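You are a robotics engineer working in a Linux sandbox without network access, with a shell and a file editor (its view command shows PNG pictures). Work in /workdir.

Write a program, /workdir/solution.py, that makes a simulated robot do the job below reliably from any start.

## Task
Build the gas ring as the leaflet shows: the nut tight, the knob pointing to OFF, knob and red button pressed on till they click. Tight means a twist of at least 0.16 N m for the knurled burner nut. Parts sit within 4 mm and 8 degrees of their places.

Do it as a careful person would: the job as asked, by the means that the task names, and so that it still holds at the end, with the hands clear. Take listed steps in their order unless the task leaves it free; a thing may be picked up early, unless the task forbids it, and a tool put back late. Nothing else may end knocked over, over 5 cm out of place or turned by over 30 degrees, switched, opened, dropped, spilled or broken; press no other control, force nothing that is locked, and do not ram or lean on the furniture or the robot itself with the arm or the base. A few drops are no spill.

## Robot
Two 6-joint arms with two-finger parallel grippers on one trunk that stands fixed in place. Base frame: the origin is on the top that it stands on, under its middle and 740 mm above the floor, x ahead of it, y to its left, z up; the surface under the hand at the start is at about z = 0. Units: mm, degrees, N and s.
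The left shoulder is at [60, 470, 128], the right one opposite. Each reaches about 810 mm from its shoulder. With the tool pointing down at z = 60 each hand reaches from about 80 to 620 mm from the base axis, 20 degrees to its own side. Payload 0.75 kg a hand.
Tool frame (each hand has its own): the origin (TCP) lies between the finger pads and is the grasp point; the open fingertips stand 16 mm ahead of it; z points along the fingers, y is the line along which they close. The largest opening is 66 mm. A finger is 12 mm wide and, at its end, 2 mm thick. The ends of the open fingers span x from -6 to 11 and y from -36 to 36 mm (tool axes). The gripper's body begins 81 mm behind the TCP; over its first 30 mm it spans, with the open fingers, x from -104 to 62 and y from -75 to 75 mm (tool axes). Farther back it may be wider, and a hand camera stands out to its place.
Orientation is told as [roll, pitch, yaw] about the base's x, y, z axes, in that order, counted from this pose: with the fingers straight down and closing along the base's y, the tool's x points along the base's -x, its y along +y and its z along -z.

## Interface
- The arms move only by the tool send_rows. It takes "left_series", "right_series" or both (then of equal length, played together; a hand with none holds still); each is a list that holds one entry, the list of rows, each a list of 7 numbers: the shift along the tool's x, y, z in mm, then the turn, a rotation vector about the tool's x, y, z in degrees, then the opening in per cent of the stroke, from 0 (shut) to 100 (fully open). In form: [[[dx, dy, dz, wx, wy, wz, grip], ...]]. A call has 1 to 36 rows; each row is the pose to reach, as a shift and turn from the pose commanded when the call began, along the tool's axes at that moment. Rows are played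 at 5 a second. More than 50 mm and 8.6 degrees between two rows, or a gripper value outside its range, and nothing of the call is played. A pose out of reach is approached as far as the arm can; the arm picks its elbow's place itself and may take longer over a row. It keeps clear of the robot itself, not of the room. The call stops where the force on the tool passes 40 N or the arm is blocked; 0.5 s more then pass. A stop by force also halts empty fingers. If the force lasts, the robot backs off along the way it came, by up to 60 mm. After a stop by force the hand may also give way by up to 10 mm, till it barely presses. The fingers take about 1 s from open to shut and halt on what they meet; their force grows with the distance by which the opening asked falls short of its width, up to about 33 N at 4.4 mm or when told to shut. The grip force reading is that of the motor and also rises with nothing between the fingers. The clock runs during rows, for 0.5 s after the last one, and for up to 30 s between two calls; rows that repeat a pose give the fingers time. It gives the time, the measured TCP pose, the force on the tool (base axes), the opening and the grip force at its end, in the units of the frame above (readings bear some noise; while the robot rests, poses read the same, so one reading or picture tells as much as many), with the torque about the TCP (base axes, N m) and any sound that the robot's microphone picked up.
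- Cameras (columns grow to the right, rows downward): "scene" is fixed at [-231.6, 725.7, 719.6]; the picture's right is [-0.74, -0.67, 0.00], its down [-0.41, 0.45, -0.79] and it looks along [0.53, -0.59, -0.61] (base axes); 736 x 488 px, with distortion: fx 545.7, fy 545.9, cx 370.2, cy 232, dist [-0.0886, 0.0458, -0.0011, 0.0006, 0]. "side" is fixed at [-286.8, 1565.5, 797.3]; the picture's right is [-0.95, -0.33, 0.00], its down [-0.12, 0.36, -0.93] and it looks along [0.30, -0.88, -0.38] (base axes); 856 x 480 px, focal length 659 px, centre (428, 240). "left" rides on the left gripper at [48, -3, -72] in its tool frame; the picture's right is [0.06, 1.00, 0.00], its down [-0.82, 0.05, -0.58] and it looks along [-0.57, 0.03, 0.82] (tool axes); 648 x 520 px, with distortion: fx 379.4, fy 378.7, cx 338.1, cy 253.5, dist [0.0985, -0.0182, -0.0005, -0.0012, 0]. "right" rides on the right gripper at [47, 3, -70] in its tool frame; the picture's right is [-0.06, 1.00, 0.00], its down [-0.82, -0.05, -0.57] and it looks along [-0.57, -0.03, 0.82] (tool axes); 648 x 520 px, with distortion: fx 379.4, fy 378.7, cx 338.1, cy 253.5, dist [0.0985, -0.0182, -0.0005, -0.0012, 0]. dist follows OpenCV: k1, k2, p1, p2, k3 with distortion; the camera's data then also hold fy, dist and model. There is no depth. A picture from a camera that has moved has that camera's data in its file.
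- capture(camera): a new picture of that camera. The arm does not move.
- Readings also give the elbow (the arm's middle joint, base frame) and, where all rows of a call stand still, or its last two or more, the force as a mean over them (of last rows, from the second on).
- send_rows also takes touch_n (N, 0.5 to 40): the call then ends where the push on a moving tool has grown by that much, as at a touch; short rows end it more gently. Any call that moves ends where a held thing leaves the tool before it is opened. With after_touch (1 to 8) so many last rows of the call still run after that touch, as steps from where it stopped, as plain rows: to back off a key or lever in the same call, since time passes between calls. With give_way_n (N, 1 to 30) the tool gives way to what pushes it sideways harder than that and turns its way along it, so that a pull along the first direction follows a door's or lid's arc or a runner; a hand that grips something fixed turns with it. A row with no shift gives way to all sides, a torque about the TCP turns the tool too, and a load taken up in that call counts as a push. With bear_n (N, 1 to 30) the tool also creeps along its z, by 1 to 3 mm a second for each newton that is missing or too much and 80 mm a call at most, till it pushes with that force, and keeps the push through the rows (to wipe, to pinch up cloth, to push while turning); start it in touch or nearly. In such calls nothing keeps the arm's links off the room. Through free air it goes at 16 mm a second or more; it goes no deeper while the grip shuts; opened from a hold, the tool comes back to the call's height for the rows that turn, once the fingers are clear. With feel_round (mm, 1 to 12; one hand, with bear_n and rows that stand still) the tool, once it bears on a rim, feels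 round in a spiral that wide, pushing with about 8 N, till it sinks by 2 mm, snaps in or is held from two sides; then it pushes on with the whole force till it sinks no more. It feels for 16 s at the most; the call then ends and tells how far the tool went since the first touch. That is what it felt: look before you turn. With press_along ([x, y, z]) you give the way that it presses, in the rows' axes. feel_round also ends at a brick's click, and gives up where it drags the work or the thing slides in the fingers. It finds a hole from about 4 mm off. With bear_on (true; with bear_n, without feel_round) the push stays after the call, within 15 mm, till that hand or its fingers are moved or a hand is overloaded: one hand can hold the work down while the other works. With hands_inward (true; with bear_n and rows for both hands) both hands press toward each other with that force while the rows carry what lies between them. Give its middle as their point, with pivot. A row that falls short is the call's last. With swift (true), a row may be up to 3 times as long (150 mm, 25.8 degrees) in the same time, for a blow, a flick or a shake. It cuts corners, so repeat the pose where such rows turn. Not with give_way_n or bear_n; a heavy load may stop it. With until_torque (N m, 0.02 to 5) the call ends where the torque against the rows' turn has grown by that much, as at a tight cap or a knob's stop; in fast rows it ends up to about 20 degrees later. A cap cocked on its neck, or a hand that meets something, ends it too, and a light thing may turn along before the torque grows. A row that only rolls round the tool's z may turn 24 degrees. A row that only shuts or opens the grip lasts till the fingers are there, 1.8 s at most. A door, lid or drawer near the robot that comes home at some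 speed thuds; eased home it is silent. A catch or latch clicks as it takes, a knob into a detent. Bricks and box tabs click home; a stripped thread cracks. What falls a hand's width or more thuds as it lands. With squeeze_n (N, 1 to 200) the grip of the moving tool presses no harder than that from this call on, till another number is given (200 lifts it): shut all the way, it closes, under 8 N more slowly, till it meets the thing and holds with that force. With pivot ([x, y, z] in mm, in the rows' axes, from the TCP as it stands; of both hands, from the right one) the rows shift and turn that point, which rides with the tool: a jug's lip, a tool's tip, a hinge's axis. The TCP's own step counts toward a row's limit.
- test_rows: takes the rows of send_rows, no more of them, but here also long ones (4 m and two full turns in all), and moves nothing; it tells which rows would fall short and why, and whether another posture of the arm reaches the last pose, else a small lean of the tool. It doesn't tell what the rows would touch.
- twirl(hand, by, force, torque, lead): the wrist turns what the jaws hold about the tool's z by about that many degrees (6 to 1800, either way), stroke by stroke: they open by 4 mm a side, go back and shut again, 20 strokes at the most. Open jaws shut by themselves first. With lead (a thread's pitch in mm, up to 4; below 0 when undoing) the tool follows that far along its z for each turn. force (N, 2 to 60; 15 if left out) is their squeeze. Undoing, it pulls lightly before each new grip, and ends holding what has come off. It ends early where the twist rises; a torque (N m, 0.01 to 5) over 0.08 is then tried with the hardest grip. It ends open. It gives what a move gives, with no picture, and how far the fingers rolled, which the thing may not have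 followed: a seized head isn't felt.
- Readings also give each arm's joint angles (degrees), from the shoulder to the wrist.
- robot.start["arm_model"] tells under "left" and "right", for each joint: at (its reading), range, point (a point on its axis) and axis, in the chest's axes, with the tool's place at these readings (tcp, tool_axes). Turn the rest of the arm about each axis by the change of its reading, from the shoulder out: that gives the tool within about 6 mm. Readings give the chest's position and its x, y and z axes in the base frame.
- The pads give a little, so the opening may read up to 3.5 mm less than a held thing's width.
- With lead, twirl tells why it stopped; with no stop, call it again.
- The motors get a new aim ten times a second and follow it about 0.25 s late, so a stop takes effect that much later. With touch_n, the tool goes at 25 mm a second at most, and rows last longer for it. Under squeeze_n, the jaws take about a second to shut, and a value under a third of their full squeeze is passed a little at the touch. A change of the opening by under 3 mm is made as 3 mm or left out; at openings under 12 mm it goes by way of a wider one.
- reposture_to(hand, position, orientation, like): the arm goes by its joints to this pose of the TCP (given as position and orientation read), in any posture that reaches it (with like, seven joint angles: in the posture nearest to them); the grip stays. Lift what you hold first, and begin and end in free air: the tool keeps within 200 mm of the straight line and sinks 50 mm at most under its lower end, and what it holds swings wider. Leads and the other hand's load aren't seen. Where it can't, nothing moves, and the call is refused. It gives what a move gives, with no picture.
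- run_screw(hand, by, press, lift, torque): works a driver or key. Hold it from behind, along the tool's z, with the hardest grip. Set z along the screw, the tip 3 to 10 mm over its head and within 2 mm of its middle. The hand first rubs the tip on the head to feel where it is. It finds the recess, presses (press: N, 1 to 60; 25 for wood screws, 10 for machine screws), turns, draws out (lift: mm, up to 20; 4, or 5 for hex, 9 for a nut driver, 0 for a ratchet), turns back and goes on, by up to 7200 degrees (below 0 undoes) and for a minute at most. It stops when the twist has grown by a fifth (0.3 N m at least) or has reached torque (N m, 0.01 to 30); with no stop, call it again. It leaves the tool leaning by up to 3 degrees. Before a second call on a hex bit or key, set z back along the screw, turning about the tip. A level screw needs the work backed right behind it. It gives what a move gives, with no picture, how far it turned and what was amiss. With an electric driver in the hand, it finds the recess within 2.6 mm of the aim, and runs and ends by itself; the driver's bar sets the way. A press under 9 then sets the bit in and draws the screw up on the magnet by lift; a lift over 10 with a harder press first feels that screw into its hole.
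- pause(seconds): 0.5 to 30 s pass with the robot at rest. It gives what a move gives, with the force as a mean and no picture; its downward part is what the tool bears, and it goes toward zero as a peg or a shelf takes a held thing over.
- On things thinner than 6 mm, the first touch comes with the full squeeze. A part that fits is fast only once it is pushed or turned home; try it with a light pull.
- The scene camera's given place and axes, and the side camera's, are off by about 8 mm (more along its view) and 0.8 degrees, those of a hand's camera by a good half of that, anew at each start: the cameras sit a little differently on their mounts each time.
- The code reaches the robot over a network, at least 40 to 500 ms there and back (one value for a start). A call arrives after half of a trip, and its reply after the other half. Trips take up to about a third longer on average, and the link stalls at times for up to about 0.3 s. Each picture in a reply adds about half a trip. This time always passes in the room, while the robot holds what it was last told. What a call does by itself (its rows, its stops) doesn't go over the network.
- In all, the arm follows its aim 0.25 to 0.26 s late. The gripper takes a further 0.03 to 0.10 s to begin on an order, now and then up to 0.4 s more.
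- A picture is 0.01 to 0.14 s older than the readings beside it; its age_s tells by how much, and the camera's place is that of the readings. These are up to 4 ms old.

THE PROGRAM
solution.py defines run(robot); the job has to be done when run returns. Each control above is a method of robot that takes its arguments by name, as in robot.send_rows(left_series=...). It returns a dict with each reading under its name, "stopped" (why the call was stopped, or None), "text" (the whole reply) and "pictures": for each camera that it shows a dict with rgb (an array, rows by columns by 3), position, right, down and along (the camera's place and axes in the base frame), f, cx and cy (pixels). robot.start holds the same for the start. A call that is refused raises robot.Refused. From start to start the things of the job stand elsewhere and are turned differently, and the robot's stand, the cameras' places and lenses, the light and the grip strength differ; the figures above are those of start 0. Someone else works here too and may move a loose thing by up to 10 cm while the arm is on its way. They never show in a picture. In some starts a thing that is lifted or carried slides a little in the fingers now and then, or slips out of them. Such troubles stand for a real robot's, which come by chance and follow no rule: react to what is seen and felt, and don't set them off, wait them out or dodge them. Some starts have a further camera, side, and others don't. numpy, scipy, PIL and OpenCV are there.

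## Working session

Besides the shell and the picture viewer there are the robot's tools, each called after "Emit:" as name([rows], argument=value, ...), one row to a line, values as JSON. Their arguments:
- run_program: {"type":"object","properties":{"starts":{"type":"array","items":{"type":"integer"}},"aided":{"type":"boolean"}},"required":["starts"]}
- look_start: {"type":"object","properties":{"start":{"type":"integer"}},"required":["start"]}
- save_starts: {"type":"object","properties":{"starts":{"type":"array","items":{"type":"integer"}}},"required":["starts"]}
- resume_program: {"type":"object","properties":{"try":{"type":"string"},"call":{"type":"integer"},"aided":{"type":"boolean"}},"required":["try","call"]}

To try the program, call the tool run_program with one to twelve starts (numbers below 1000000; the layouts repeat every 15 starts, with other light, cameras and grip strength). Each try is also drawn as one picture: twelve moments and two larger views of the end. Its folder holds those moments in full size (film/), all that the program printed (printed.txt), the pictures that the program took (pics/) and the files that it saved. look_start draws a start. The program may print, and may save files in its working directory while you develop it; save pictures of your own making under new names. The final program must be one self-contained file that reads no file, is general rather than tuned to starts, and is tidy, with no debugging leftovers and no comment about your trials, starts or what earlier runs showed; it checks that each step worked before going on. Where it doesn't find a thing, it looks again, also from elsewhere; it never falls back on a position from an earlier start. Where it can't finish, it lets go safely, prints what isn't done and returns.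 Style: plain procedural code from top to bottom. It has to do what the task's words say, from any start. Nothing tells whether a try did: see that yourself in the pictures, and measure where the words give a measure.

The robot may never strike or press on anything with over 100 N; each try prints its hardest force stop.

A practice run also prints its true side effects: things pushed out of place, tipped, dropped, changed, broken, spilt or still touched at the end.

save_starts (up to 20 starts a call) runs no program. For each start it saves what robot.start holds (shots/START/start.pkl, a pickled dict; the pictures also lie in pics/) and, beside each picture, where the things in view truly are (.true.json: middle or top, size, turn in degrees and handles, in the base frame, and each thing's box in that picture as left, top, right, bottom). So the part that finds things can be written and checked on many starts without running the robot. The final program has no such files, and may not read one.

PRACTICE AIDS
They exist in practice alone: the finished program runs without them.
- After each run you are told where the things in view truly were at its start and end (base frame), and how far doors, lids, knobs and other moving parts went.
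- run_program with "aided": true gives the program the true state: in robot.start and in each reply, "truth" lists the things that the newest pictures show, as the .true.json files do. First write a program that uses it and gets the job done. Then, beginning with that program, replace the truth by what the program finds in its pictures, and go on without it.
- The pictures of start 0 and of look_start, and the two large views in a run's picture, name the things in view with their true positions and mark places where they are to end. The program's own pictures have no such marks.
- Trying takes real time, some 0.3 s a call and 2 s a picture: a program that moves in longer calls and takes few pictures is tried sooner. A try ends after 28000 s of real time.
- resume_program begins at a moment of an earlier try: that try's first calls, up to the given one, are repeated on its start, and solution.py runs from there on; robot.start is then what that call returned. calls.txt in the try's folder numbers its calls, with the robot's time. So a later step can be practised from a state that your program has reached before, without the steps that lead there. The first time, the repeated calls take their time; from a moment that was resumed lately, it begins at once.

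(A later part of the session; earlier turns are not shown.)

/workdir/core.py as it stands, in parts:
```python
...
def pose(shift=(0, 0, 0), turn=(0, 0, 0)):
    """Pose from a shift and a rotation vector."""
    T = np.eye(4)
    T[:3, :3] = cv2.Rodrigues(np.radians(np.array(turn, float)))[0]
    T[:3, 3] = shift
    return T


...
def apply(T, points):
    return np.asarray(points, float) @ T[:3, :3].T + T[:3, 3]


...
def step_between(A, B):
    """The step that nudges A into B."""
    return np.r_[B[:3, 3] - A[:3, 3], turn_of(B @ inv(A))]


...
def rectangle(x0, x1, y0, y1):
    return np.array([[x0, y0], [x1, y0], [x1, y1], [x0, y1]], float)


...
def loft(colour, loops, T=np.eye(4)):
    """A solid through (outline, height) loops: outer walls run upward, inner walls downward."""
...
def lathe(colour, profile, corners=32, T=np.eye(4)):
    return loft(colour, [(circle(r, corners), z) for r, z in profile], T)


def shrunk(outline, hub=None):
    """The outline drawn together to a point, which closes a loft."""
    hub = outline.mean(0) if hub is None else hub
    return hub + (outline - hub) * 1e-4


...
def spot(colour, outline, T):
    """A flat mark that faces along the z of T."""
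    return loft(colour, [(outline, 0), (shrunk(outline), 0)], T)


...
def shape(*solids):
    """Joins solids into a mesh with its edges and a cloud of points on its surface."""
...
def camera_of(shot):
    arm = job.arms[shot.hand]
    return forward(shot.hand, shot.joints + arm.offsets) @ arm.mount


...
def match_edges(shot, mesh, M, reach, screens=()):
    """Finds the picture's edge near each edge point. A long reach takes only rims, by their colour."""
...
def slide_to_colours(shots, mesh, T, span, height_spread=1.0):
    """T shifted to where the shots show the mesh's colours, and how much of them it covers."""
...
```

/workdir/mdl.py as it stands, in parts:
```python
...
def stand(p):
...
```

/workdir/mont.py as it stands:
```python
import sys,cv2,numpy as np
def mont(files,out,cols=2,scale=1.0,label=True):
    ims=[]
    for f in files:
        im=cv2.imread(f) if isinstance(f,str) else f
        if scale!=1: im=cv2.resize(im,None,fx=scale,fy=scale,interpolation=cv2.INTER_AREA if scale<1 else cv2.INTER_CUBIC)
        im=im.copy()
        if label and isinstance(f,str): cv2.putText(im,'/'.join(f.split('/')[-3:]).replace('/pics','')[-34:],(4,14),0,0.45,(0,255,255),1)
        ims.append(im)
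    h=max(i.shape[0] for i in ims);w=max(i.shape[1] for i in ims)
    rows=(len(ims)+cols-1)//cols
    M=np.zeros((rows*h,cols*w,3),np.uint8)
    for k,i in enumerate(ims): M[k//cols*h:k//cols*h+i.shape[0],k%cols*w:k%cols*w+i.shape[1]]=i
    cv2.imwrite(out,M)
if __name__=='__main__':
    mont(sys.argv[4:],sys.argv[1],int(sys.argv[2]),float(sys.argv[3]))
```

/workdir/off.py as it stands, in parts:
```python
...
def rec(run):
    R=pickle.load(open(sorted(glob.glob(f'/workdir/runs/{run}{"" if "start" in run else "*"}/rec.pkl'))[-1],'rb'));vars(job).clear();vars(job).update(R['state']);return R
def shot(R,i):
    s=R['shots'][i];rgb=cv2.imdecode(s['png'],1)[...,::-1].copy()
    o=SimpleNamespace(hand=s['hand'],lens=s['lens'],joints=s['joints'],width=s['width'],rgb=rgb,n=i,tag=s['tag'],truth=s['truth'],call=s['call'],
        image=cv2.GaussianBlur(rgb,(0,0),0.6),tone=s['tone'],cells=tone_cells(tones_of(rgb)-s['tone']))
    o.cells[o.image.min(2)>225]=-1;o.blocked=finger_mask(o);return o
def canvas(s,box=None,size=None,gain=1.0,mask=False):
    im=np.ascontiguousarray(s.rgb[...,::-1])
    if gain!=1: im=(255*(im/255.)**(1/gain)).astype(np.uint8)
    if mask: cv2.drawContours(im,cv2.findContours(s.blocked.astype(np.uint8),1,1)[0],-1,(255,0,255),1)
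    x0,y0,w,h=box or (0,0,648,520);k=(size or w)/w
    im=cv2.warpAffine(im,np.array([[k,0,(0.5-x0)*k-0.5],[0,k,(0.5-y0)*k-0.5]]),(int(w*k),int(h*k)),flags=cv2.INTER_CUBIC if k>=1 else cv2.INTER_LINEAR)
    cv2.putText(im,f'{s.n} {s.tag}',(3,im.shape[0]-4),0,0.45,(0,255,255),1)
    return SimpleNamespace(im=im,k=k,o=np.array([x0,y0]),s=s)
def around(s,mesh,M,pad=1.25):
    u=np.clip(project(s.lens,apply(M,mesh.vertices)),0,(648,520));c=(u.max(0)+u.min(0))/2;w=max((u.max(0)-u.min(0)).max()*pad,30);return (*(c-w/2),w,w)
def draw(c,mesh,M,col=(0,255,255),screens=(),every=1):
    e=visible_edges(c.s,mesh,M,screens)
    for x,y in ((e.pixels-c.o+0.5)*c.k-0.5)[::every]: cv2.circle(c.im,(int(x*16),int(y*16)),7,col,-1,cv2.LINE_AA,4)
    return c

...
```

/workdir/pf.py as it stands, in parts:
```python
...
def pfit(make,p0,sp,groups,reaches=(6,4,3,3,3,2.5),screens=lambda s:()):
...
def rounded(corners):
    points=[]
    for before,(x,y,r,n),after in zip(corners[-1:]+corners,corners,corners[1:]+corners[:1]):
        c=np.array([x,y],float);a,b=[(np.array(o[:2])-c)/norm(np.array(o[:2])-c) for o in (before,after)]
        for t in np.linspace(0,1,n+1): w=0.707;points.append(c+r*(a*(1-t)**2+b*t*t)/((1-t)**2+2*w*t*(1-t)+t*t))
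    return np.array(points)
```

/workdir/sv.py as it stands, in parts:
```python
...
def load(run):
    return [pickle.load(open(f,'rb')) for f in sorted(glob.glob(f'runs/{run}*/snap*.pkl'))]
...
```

View /workdir/v/a.png

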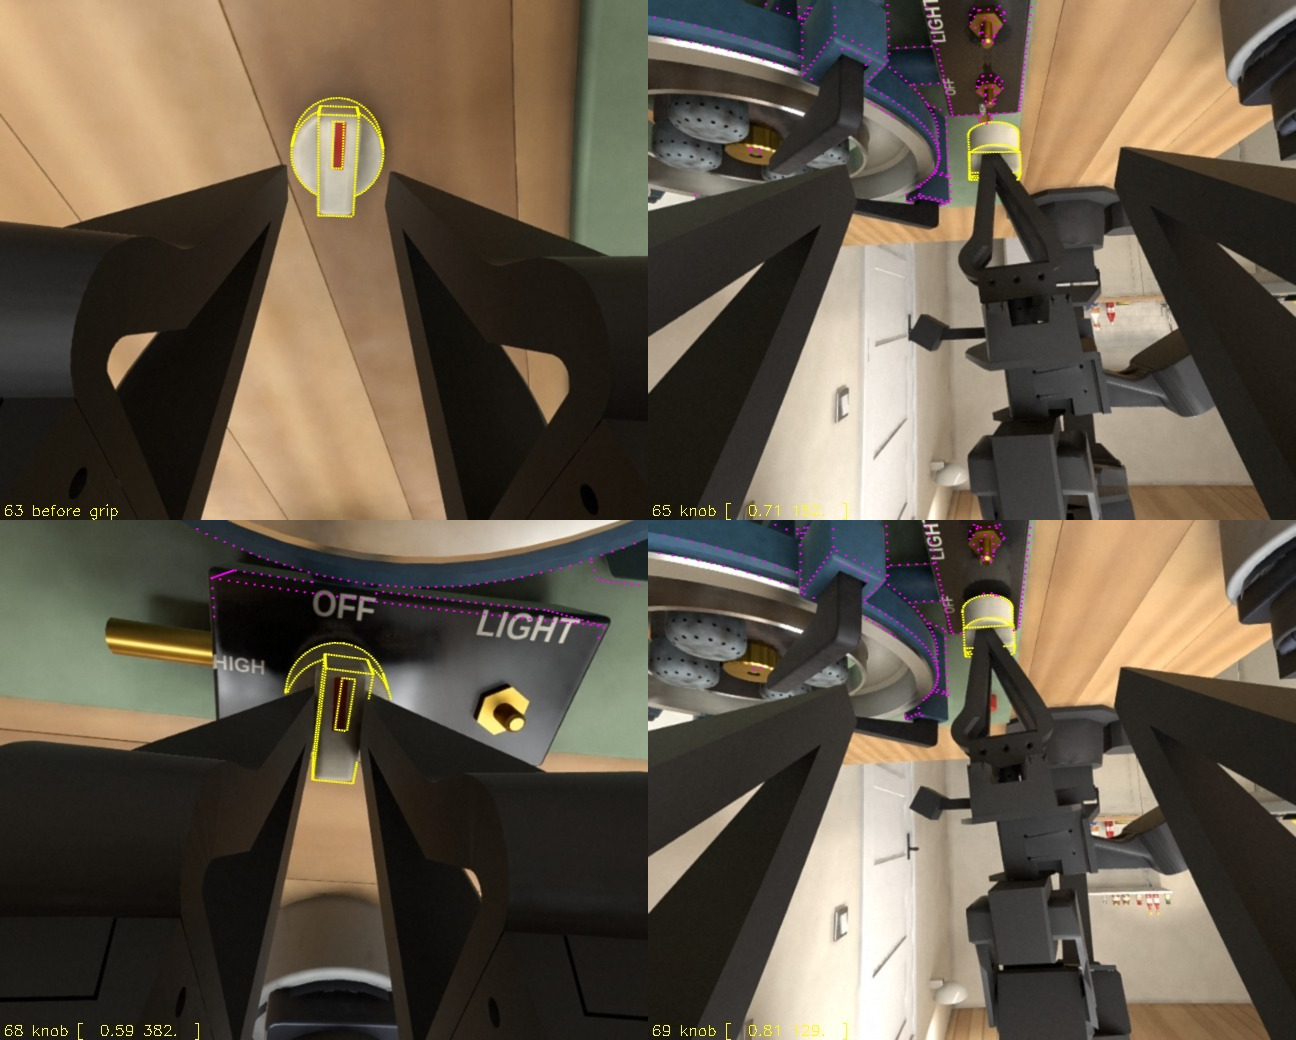

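```bash
cd /workdir; cat off.py | head -40; python - <<'E'
import pickle,cv2,numpy as np
r=pickle.load(open('runs/025_start2/rec.pkl','rb'))
out=[]
for n in (63,64,68):
    raw=cv2.imdecode(r['shots'][n]['png'],1);v=cv2.imread(f'runs/025_start2/vis/{n:03d}.jpg')
    c=lambda im:cv2.resize(im[80:290,270:410],None,fx=3,fy=3,interpolation=cv2.INTER_CUBIC)
    out.append(np.vstack([c(raw),c(v)]))
cv2.imwrite('v/a.png',np.hstack(out))
E
```

```text
"dev only: offline access to recorded runs"
import pickle,glob,sys,cv2,numpy as np
import core
from core import *
from mont import mont
np.set_printoptions(precision=2,suppress=True,linewidth=220)
def rec(run):
    R=pickle.load(open(sorted(glob.glob(f'/workdir/runs/{run}{"" if "start" in run else "*"}/rec.pkl'))[-1],'rb'));vars(job).clear();vars(job).update(R['state']);return R
def shot(R,i):
    s=R['shots'][i];rgb=cv2.imdecode(s['png'],1)[...,::-1].copy()
    o=SimpleNamespace(hand=s['hand'],lens=s['lens'],joints=s['joints'],width=s['width'],rgb=rgb,n=i,tag=s['tag'],truth=s['truth'],call=s['call'],
        image=cv2.GaussianBlur(rgb,(0,0),0.6),tone=s['tone'],cells=tone_cells(tones_of(rgb)-s['tone']))
    o.cells[o.image.min(2)>225]=-1;o.blocked=finger_mask(o);return o
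def canvas(s,box=None,size=None,gain=1.0,mask=False):
    im=np.ascontiguousarray(s.rgb[...,::-1])
    if gain!=1: im=(255*(im/255.)**(1/gain)).astype(np.uint8)
    if mask: cv2.drawContours(im,cv2.findContours(s.blocked.astype(np.uint8),1,1)[0],-1,(255,0,255),1)
    x0,y0,w,h=box or (0,0,648,520);k=(size or w)/w
    im=cv2.warpAffine(im,np.array([[k,0,(0.5-x0)*k-0.5],[0,k,(0.5-y0)*k-0.5]]),(int(w*k),int(h*k)),flags=cv2.INTER_CUBIC if k>=1 else cv2.INTER_LINEAR)
    cv2.putText(im,f'{s.n} {s.tag}',(3,im.shape[0]-4),0,0.45,(0,255,255),1)
    return SimpleNamespace(im=im,k=k,o=np.array([x0,y0]),s=s)
def around(s,mesh,M,pad=1.25):
    u=np.clip(project(s.lens,apply(M,mesh.vertices)),0,(648,520));c=(u.max(0)+u.min(0))/2;w=max((u.max(0)-u.min(0)).max()*pad,30);return (*(c-w/2),w,w)
def draw(c,mesh,M,col=(0,255,255),screens=(),every=1):
    e=visible_edges(c.s,mesh,M,screens)
    for x,y in ((e.pixels-c.o+0.5)*c.k-0.5)[::every]: cv2.circle(c.im,(int(x*16),int(y*16)),7,col,-1,cv2.LINE_AA,4)
    return c

def save(run,R): R['state']=dict(vars(job));pickle.dump(R,open(glob.glob(f'/workdir/runs/{run}/rec.pkl')[0],'wb'))
def truths(R,last=False):
    T={}
    for n,l in R['truth'].items():
        for c,t in l: T[(n,tuple(t['centre']))]=t
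    return list(T.values())
def calvec():
    x=[]
    for a in job.arms.values(): d=inv(a.given_mount)@a.mount;x+=[*a.offsets,*d[:3,3],*turn_of(d)]
    for T in(job.stand,job.mat): x+=[*T[:2,3],bearing(T[:3,0])]
    return np.array(x)
RUNS=[f'009_start{k}' for k in(1,5,7,8,10,14,18,29,42)]
```

View /workdir/v/a.png

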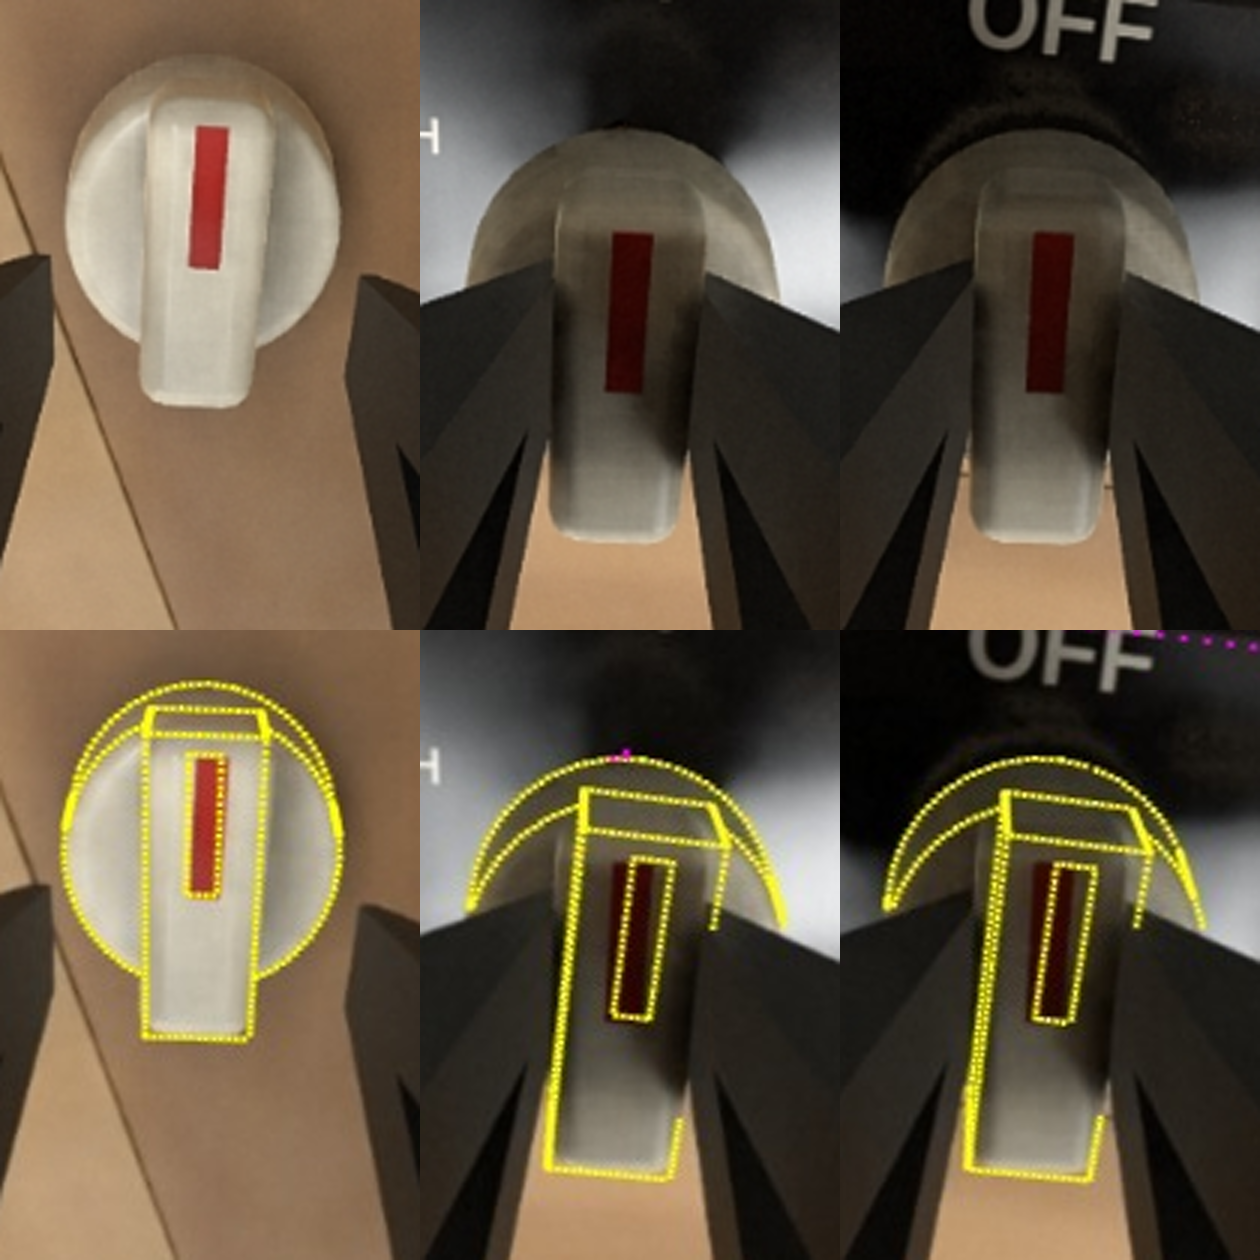

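```bash
cd /workdir; cat pf.py; cat t16.py | head -50
```

```text
"dev: fit shape parameters"
from off import *
def pfit(make,p0,sp,groups,reaches=(6,4,3,3,3,2.5),screens=lambda s:()):
    "groups: list of (T, [shots]); each group has its own pose"
    p=np.array(p0,float);Ts=[g[0] for g in groups];n=len(p)
    for reach in reaches:
        mesh=make(p);ms=[make(p+0.05*e) for e in np.eye(n)];J=[];r=[]
        for gi,(T,(_,shots)) in enumerate(zip(Ts,groups)):
            for s in shots:
                C=inv(camera_of(s));e=match_edges(s,mesh,C@T,reach,screens(s));ok=e.found&e.rim if getattr(s,'rims',0) else e.found
                P,px,nn,off=e.points[ok],e.pixels[ok],e.normals[ok],e.offsets[ok]
                A,B=mesh.vertices[mesh.edges[:,0]],mesh.vertices[mesh.edges[:,1]];d=B-A
                t=np.clip(((P[:,None]-A)*d).sum(2)/(d*d).sum(1),0,1);k=norm(A+t[...,None]*d-P[:,None],axis=2).argmin(1);t=t[np.arange(len(k)),k][:,None]
                j=np.zeros((len(P),n+6*len(Ts)))
                for i,m in enumerate(ms):
                    Q=m.vertices[mesh.edges[k,0]]*(1-t)+m.vertices[mesh.edges[k,1]]*t;j[:,i]=((project(s.lens,apply(C@T,Q))-px)*nn).sum(1)/0.05
                for i,st in enumerate(np.eye(6)*0.01): j[:,n+6*gi+i]=((project(s.lens,apply(C@nudge(T,st,mesh.centre),P))-px)*nn).sum(1)/0.01
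                J.append(j);r.append(off)
        J=np.concatenate(J);r=np.concatenate(r);x=np.zeros(J.shape[1]);S=np.r_[sp,[5]*6*len(Ts)]
        for sc in (1,.5,.3,.2,.2):
            w=J.T/(1+((J@x-r)/(sc*reach))**2);x=np.linalg.solve(w@J+np.diag(S**-2.),w@r-np.r_[p-p0,np.zeros(6*len(Ts))]/S**2)
        p=p+x[:n];Ts=[nudge(T,x[n+6*i:n+6*i+6],mesh.centre) for i,T in enumerate(Ts)]
    print('p',p,'mad',np.median(np.abs(J@x-r)),len(r));return p,Ts
def rounded(corners):
    points=[]
    for before,(x,y,r,n),after in zip(corners[-1:]+corners,corners,corners[1:]+corners[:1]):
        c=np.array([x,y],float);a,b=[(np.array(o[:2])-c)/norm(np.array(o[:2])-c) for o in (before,after)]
        for t in np.linspace(0,1,n+1): w=0.707;points.append(c+r*(a*(1-t)**2+b*t*t)/((1-t)**2+2*w*t*(1-t)+t*t))
    return np.array(points)
from pf import *
R=rec('022');st=pose((328.7,20,8))
def make(w): return shape(prism("black", rounded([(9.9, 0, 1.8, 1), (9.9, 44, 6, 4), (-76.4, 44, 2.3, 3), (-76.4, 36.1, 2.3, 3),(-9.9, 27.1, 4.5, 3), (-9.9, 0, 1.8, 1)]), -w, w, pose(turn=(90, 0, 0)), hub=(0, 35)))
print(step_between(np.eye(4),job.stand),step_between(np.eye(4),job.mat))
out=[]
for i in (31,33,38,40,45,47,52,54):
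    s=shot(R,i);t=max([t for t in s.truth if t['name']=='pan support'],key=lambda t:t['centre'][2])
    T=yaw(t['yaw'])@pitch(-t['tilt']);T=pose(apply(job.stand@inv(st),t['centre'])-apply(T,SUPPORT.centre))@T
    a=job.arms['right'];tl=forward('right',s.joints+a.offsets);G=inv(tl)@T;C=inv(a.mount)
    G=pose((0,-apply(G,(0,0,35))[1],0))@G;G=nudge(G,np.r_[0,0,0,np.degrees(np.cross(G[:3,1],(0,np.sign(G[1,1]),0)))],(0,0,35))
    for w in (3.9,4.0,4.1,4.2):
        mesh=make(w);x,ag=fit([(s,mesh,lambda x:C@nudge(G,x,(0,0,35)),())],[2,.5,2,1,4,1],(12,8,6,4,3,3));F=nudge(G,x,(0,0,35))
        print(i,w,'part frame err',step_between(np.eye(4),inv(G)@F),ag)
    c=canvas(s,(180,60,300,460),360,2);draw(c,mesh,C@G,(0,0,255));draw(c,mesh,C@F);out.append(c.im)
mont(out,'v/a.png',4)
```

```bash
cd /workdir; export OMP_NUM_THREADS=1; cat > t18.py <<'E'
from pf import *
R=rec('025');st=pose((328.7,20,8))
def make(p):
    r0,r1,h,c,L,w,H,k,x0,x1,m=p
    bar=lambda i:rounded((L-i,-w+i,k-i*.7,3),(L-i,w-i,k-i*.7,3),(-L+i,w-i,k-i*.7,3),(-L+i,-w+i,k-i*.7,3))
    return shape(lathe("white",[(0,0),(r0,0),(r1,h-c),(r1-.3*c,h-.3*c),(r1-c,h),(0,h)]),
      loft("white",[(bar(0),h-c),(bar(0),H-k),(bar(.3*k),H-.3*k),(bar(.95*k),H),(shrunk(bar(0)),H)]),
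      spot("red",rectangle(x0,x1,-m,m),pose((0,0,H+.3))),BORE)
p0=[15.3,15,13.3,1.5,15,5.6,26.1,2,.4,13.4,1.5]
groups=[]
for ids in ((60,61),(62,),(63,),(64,65),(66,67),(68,69)):
    ss=[shot(R,i) for i in ids];t=[t for t in ss[0].truth if t['name']=='gas knob'][0]
    T=yaw(t['yaw']+90);T=pose(apply(job.stand@inv(st),t['centre'])-apply(T,KNOB.centre))@T
    if ids[0]>63: ss=ss[:1]
    T,_=slide_to_colours(ss,KNOB,T,6) if ids[0]<64 else (T,0)
    groups.append((T,ss))
p,Ts=pfit(make,p0,[.5,.5,1,.7,1,.5,.5,.7,1,1,.5],groups,(5,4,3,3,3,2.5))
mesh=make(p);out=[]
for T,(T0,ss) in zip(Ts,groups):
    print(step_between(T0,T))
    for s in ss:
        M=inv(camera_of(s))@T;c=canvas(s,around(s,mesh,M),320,1.5);draw(c,mesh,M,(0,255,0));out.append(c.im)
        e=match_edges(s,mesh,M,3);print(s.n,np.mean(e.found&(abs(e.offsets)<1.2)))
mont(out,'v/a.png',4)
E
python t18.py
```

```text
Traceback (most recent call last):
  File "/workdir/t18.py", line 17, in <module>
    p,Ts=pfit(make,p0,[.5,.5,1,.7,1,.5,.5,.7,1,1,.5],groups,(5,4,3,3,3,2.5))
         ~~~~^^^^^^^^^^^^^^^^^^^^^^^^^^^^^^^^^^^^^^^^^^^^^^^^^^^^^^^^^^^^^^^
  File "/workdir/pf.py", line 7, in pfit
    mesh=make(p);ms=[make(p+0.05*e) for e in np.eye(n)];J=[];r=[]
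  File "/workdir/t18.py", line 7, in make
    loft("white",[(bar(0),h-c),(bar(0),H-k),(bar(.3*k),H-.3*k),(bar(.95*k),H),(shrunk(bar(0)),H)]),
                   ~~~^^^
  File "/workdir/t18.py", line 5, in <lambda>
    bar=lambda i:rounded((L-i,-w+i,k-i*.7,3),(L-i,w-i,k-i*.7,3),(-L+i,w-i,k-i*.7,3),(-L+i,-w+i,k-i*.7,3))
                 ~~~~~~~^^^^^^^^^^^^^^^^^^^^^^^^^^^^^^^^^^^^^^^^^^^^^^^^^^^^^^^^^^^^^^^^^^^^^^^^^^^^^^^^^
TypeError: rounded() takes 1 positional argument but 4 were given
```

View /workdir/v/a.png

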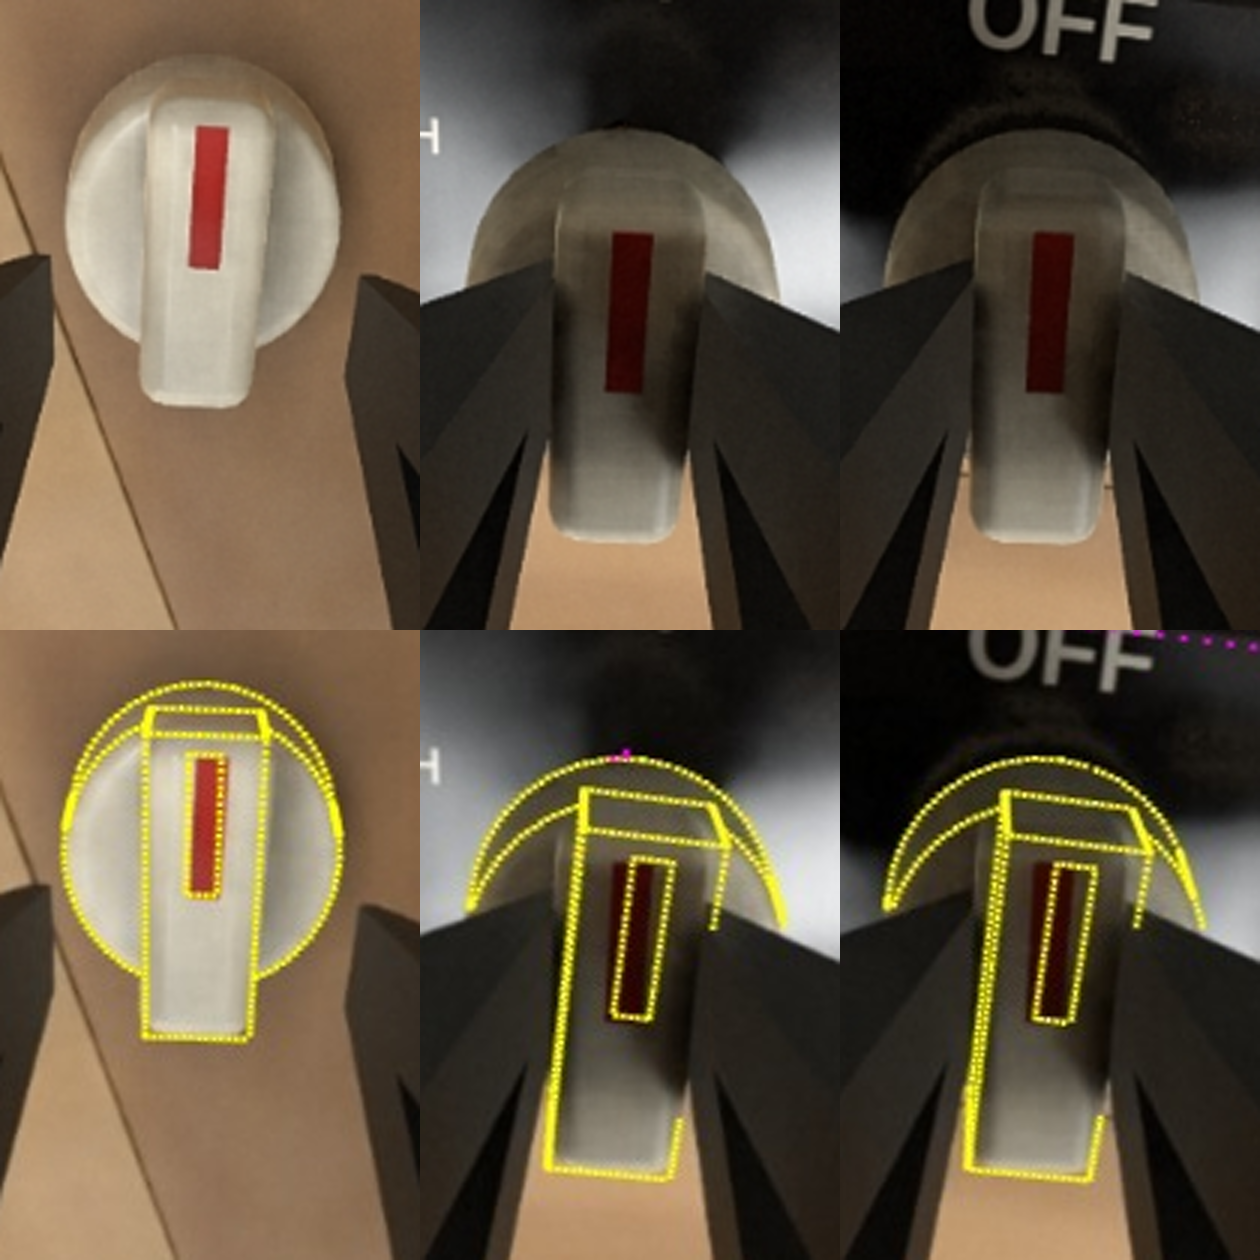

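```bash
cd /workdir; export OMP_NUM_THREADS=1; sed -i '/^def rounded/,$d' pf.py; python t18.py
```

```text
p [15.22 14.69 12.27  0.14 14.18  5.75 25.05  0.21  0.98 14.3   1.5 ] mad 0.3175691691958206 2396
[-0.94  1.62  3.75 -0.35 -0.23 -1.07]
60 0.7004608294930875
61 0.5363984674329502
[ 0.33  0.16  1.95  2.16 -1.05 -0.71]
62 0.8707865168539326
[ 0.35  0.98  2.27  2.11 -1.27 -0.71]
63 0.9
[ 0.42  0.18  2.96  0.86  1.82 -0.96]
64 0.8215158924205379
[ 1.72 -0.32  2.29 -1.26 -3.56 -0.28]
66 0.8768844221105527
[ 1.54 -0.87  3.58 -1.41 -2.65 -0.43]
68 0.845771144278607
```

View /workdir/v/a.png

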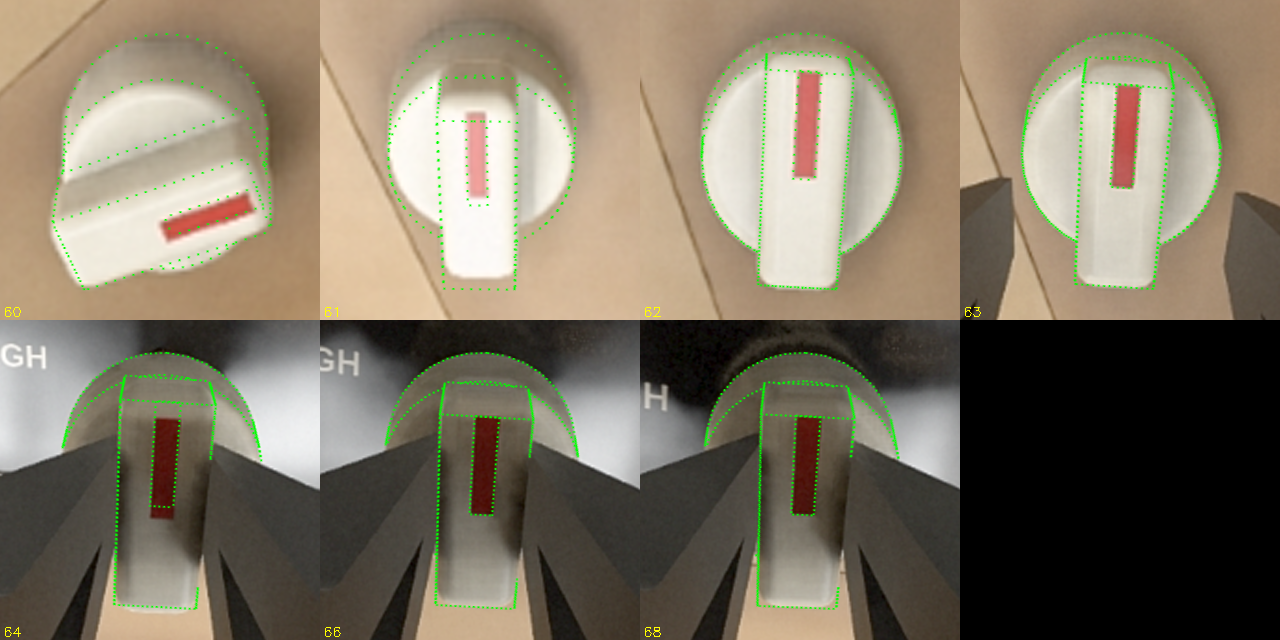

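```bash
cd /workdir; export OMP_NUM_THREADS=1; python - <<'E'
s=open('t18.py').read()
a=s.index('def make');b=s.index('p0=')
s=s[:a]+'''def make(p):
    r0,r1,h,c,L,w,H,k,x0,x1,m=p
    bar=[(rounded(*[(sx*(L-i),sy*(w-i),k+.1-i,3) for sx,sy in ((1,-1),(1,1),(-1,1),(-1,-1))]),z) for i,z in rounded((0,h-c,0,0),(0,H,k,3),(k,H,0,0))[:-1]]
    return shape(lathe("white",rounded((0,0,0,0),(r0,0,0,0),(r1,h,c,3),(0,h,0,0))),
      loft("white",bar+[(shrunk(bar[0][0]),H)]),
      spot("red",rectangle(x0,x1,-m,m),pose((0,0,H+.3))),BORE)
'''+s[b:]
s=s.replace("((60,61),(62,)","((60,),(61,),(62,)").replace("[.5,.5,1,.7,1,.5,.5,.7,1,1,.5]","[.2,.2,.3,.05,.3,.2,.1,.05,.3,.3,.2]").replace("T=pose(apply(job.stand@inv(st),t['centre'])","T=pose(apply(job.stand@inv(st),np.add(t['centre'],(0,0,1)))")
open('t18.py','w').write(s)
E
python t18.py
```

```text
p [15.37 14.65 13.73  1.49 14.74  5.87 26.09  2.03  0.54 13.58  1.5 ] mad 0.17685779317513714 1584
[-0.94  0.37  2.54  0.11 -1.13 -1.05]
60 0.9097744360902256
[ 0.13  0.13  0.74  0.5  -0.39 -0.86]
61 0.8533333333333334
[ 0.29 -0.17 -1.25  3.21 -1.46 -0.45]
62 0.9112149532710281
[ 0.03  0.03  0.71  0.18 -0.4  -0.49]
63 0.9261744966442953
[ 0.28  0.17  1.78  1.01  0.12 -0.59]
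64 0.9402985074626866
[ 1.34 -0.33  0.94 -1.18 -0.98 -0.13]
66 0.9701492537313433
[ 1.14 -0.9   2.15 -1.36 -0.17 -0.41]
68 0.9514925373134329
```

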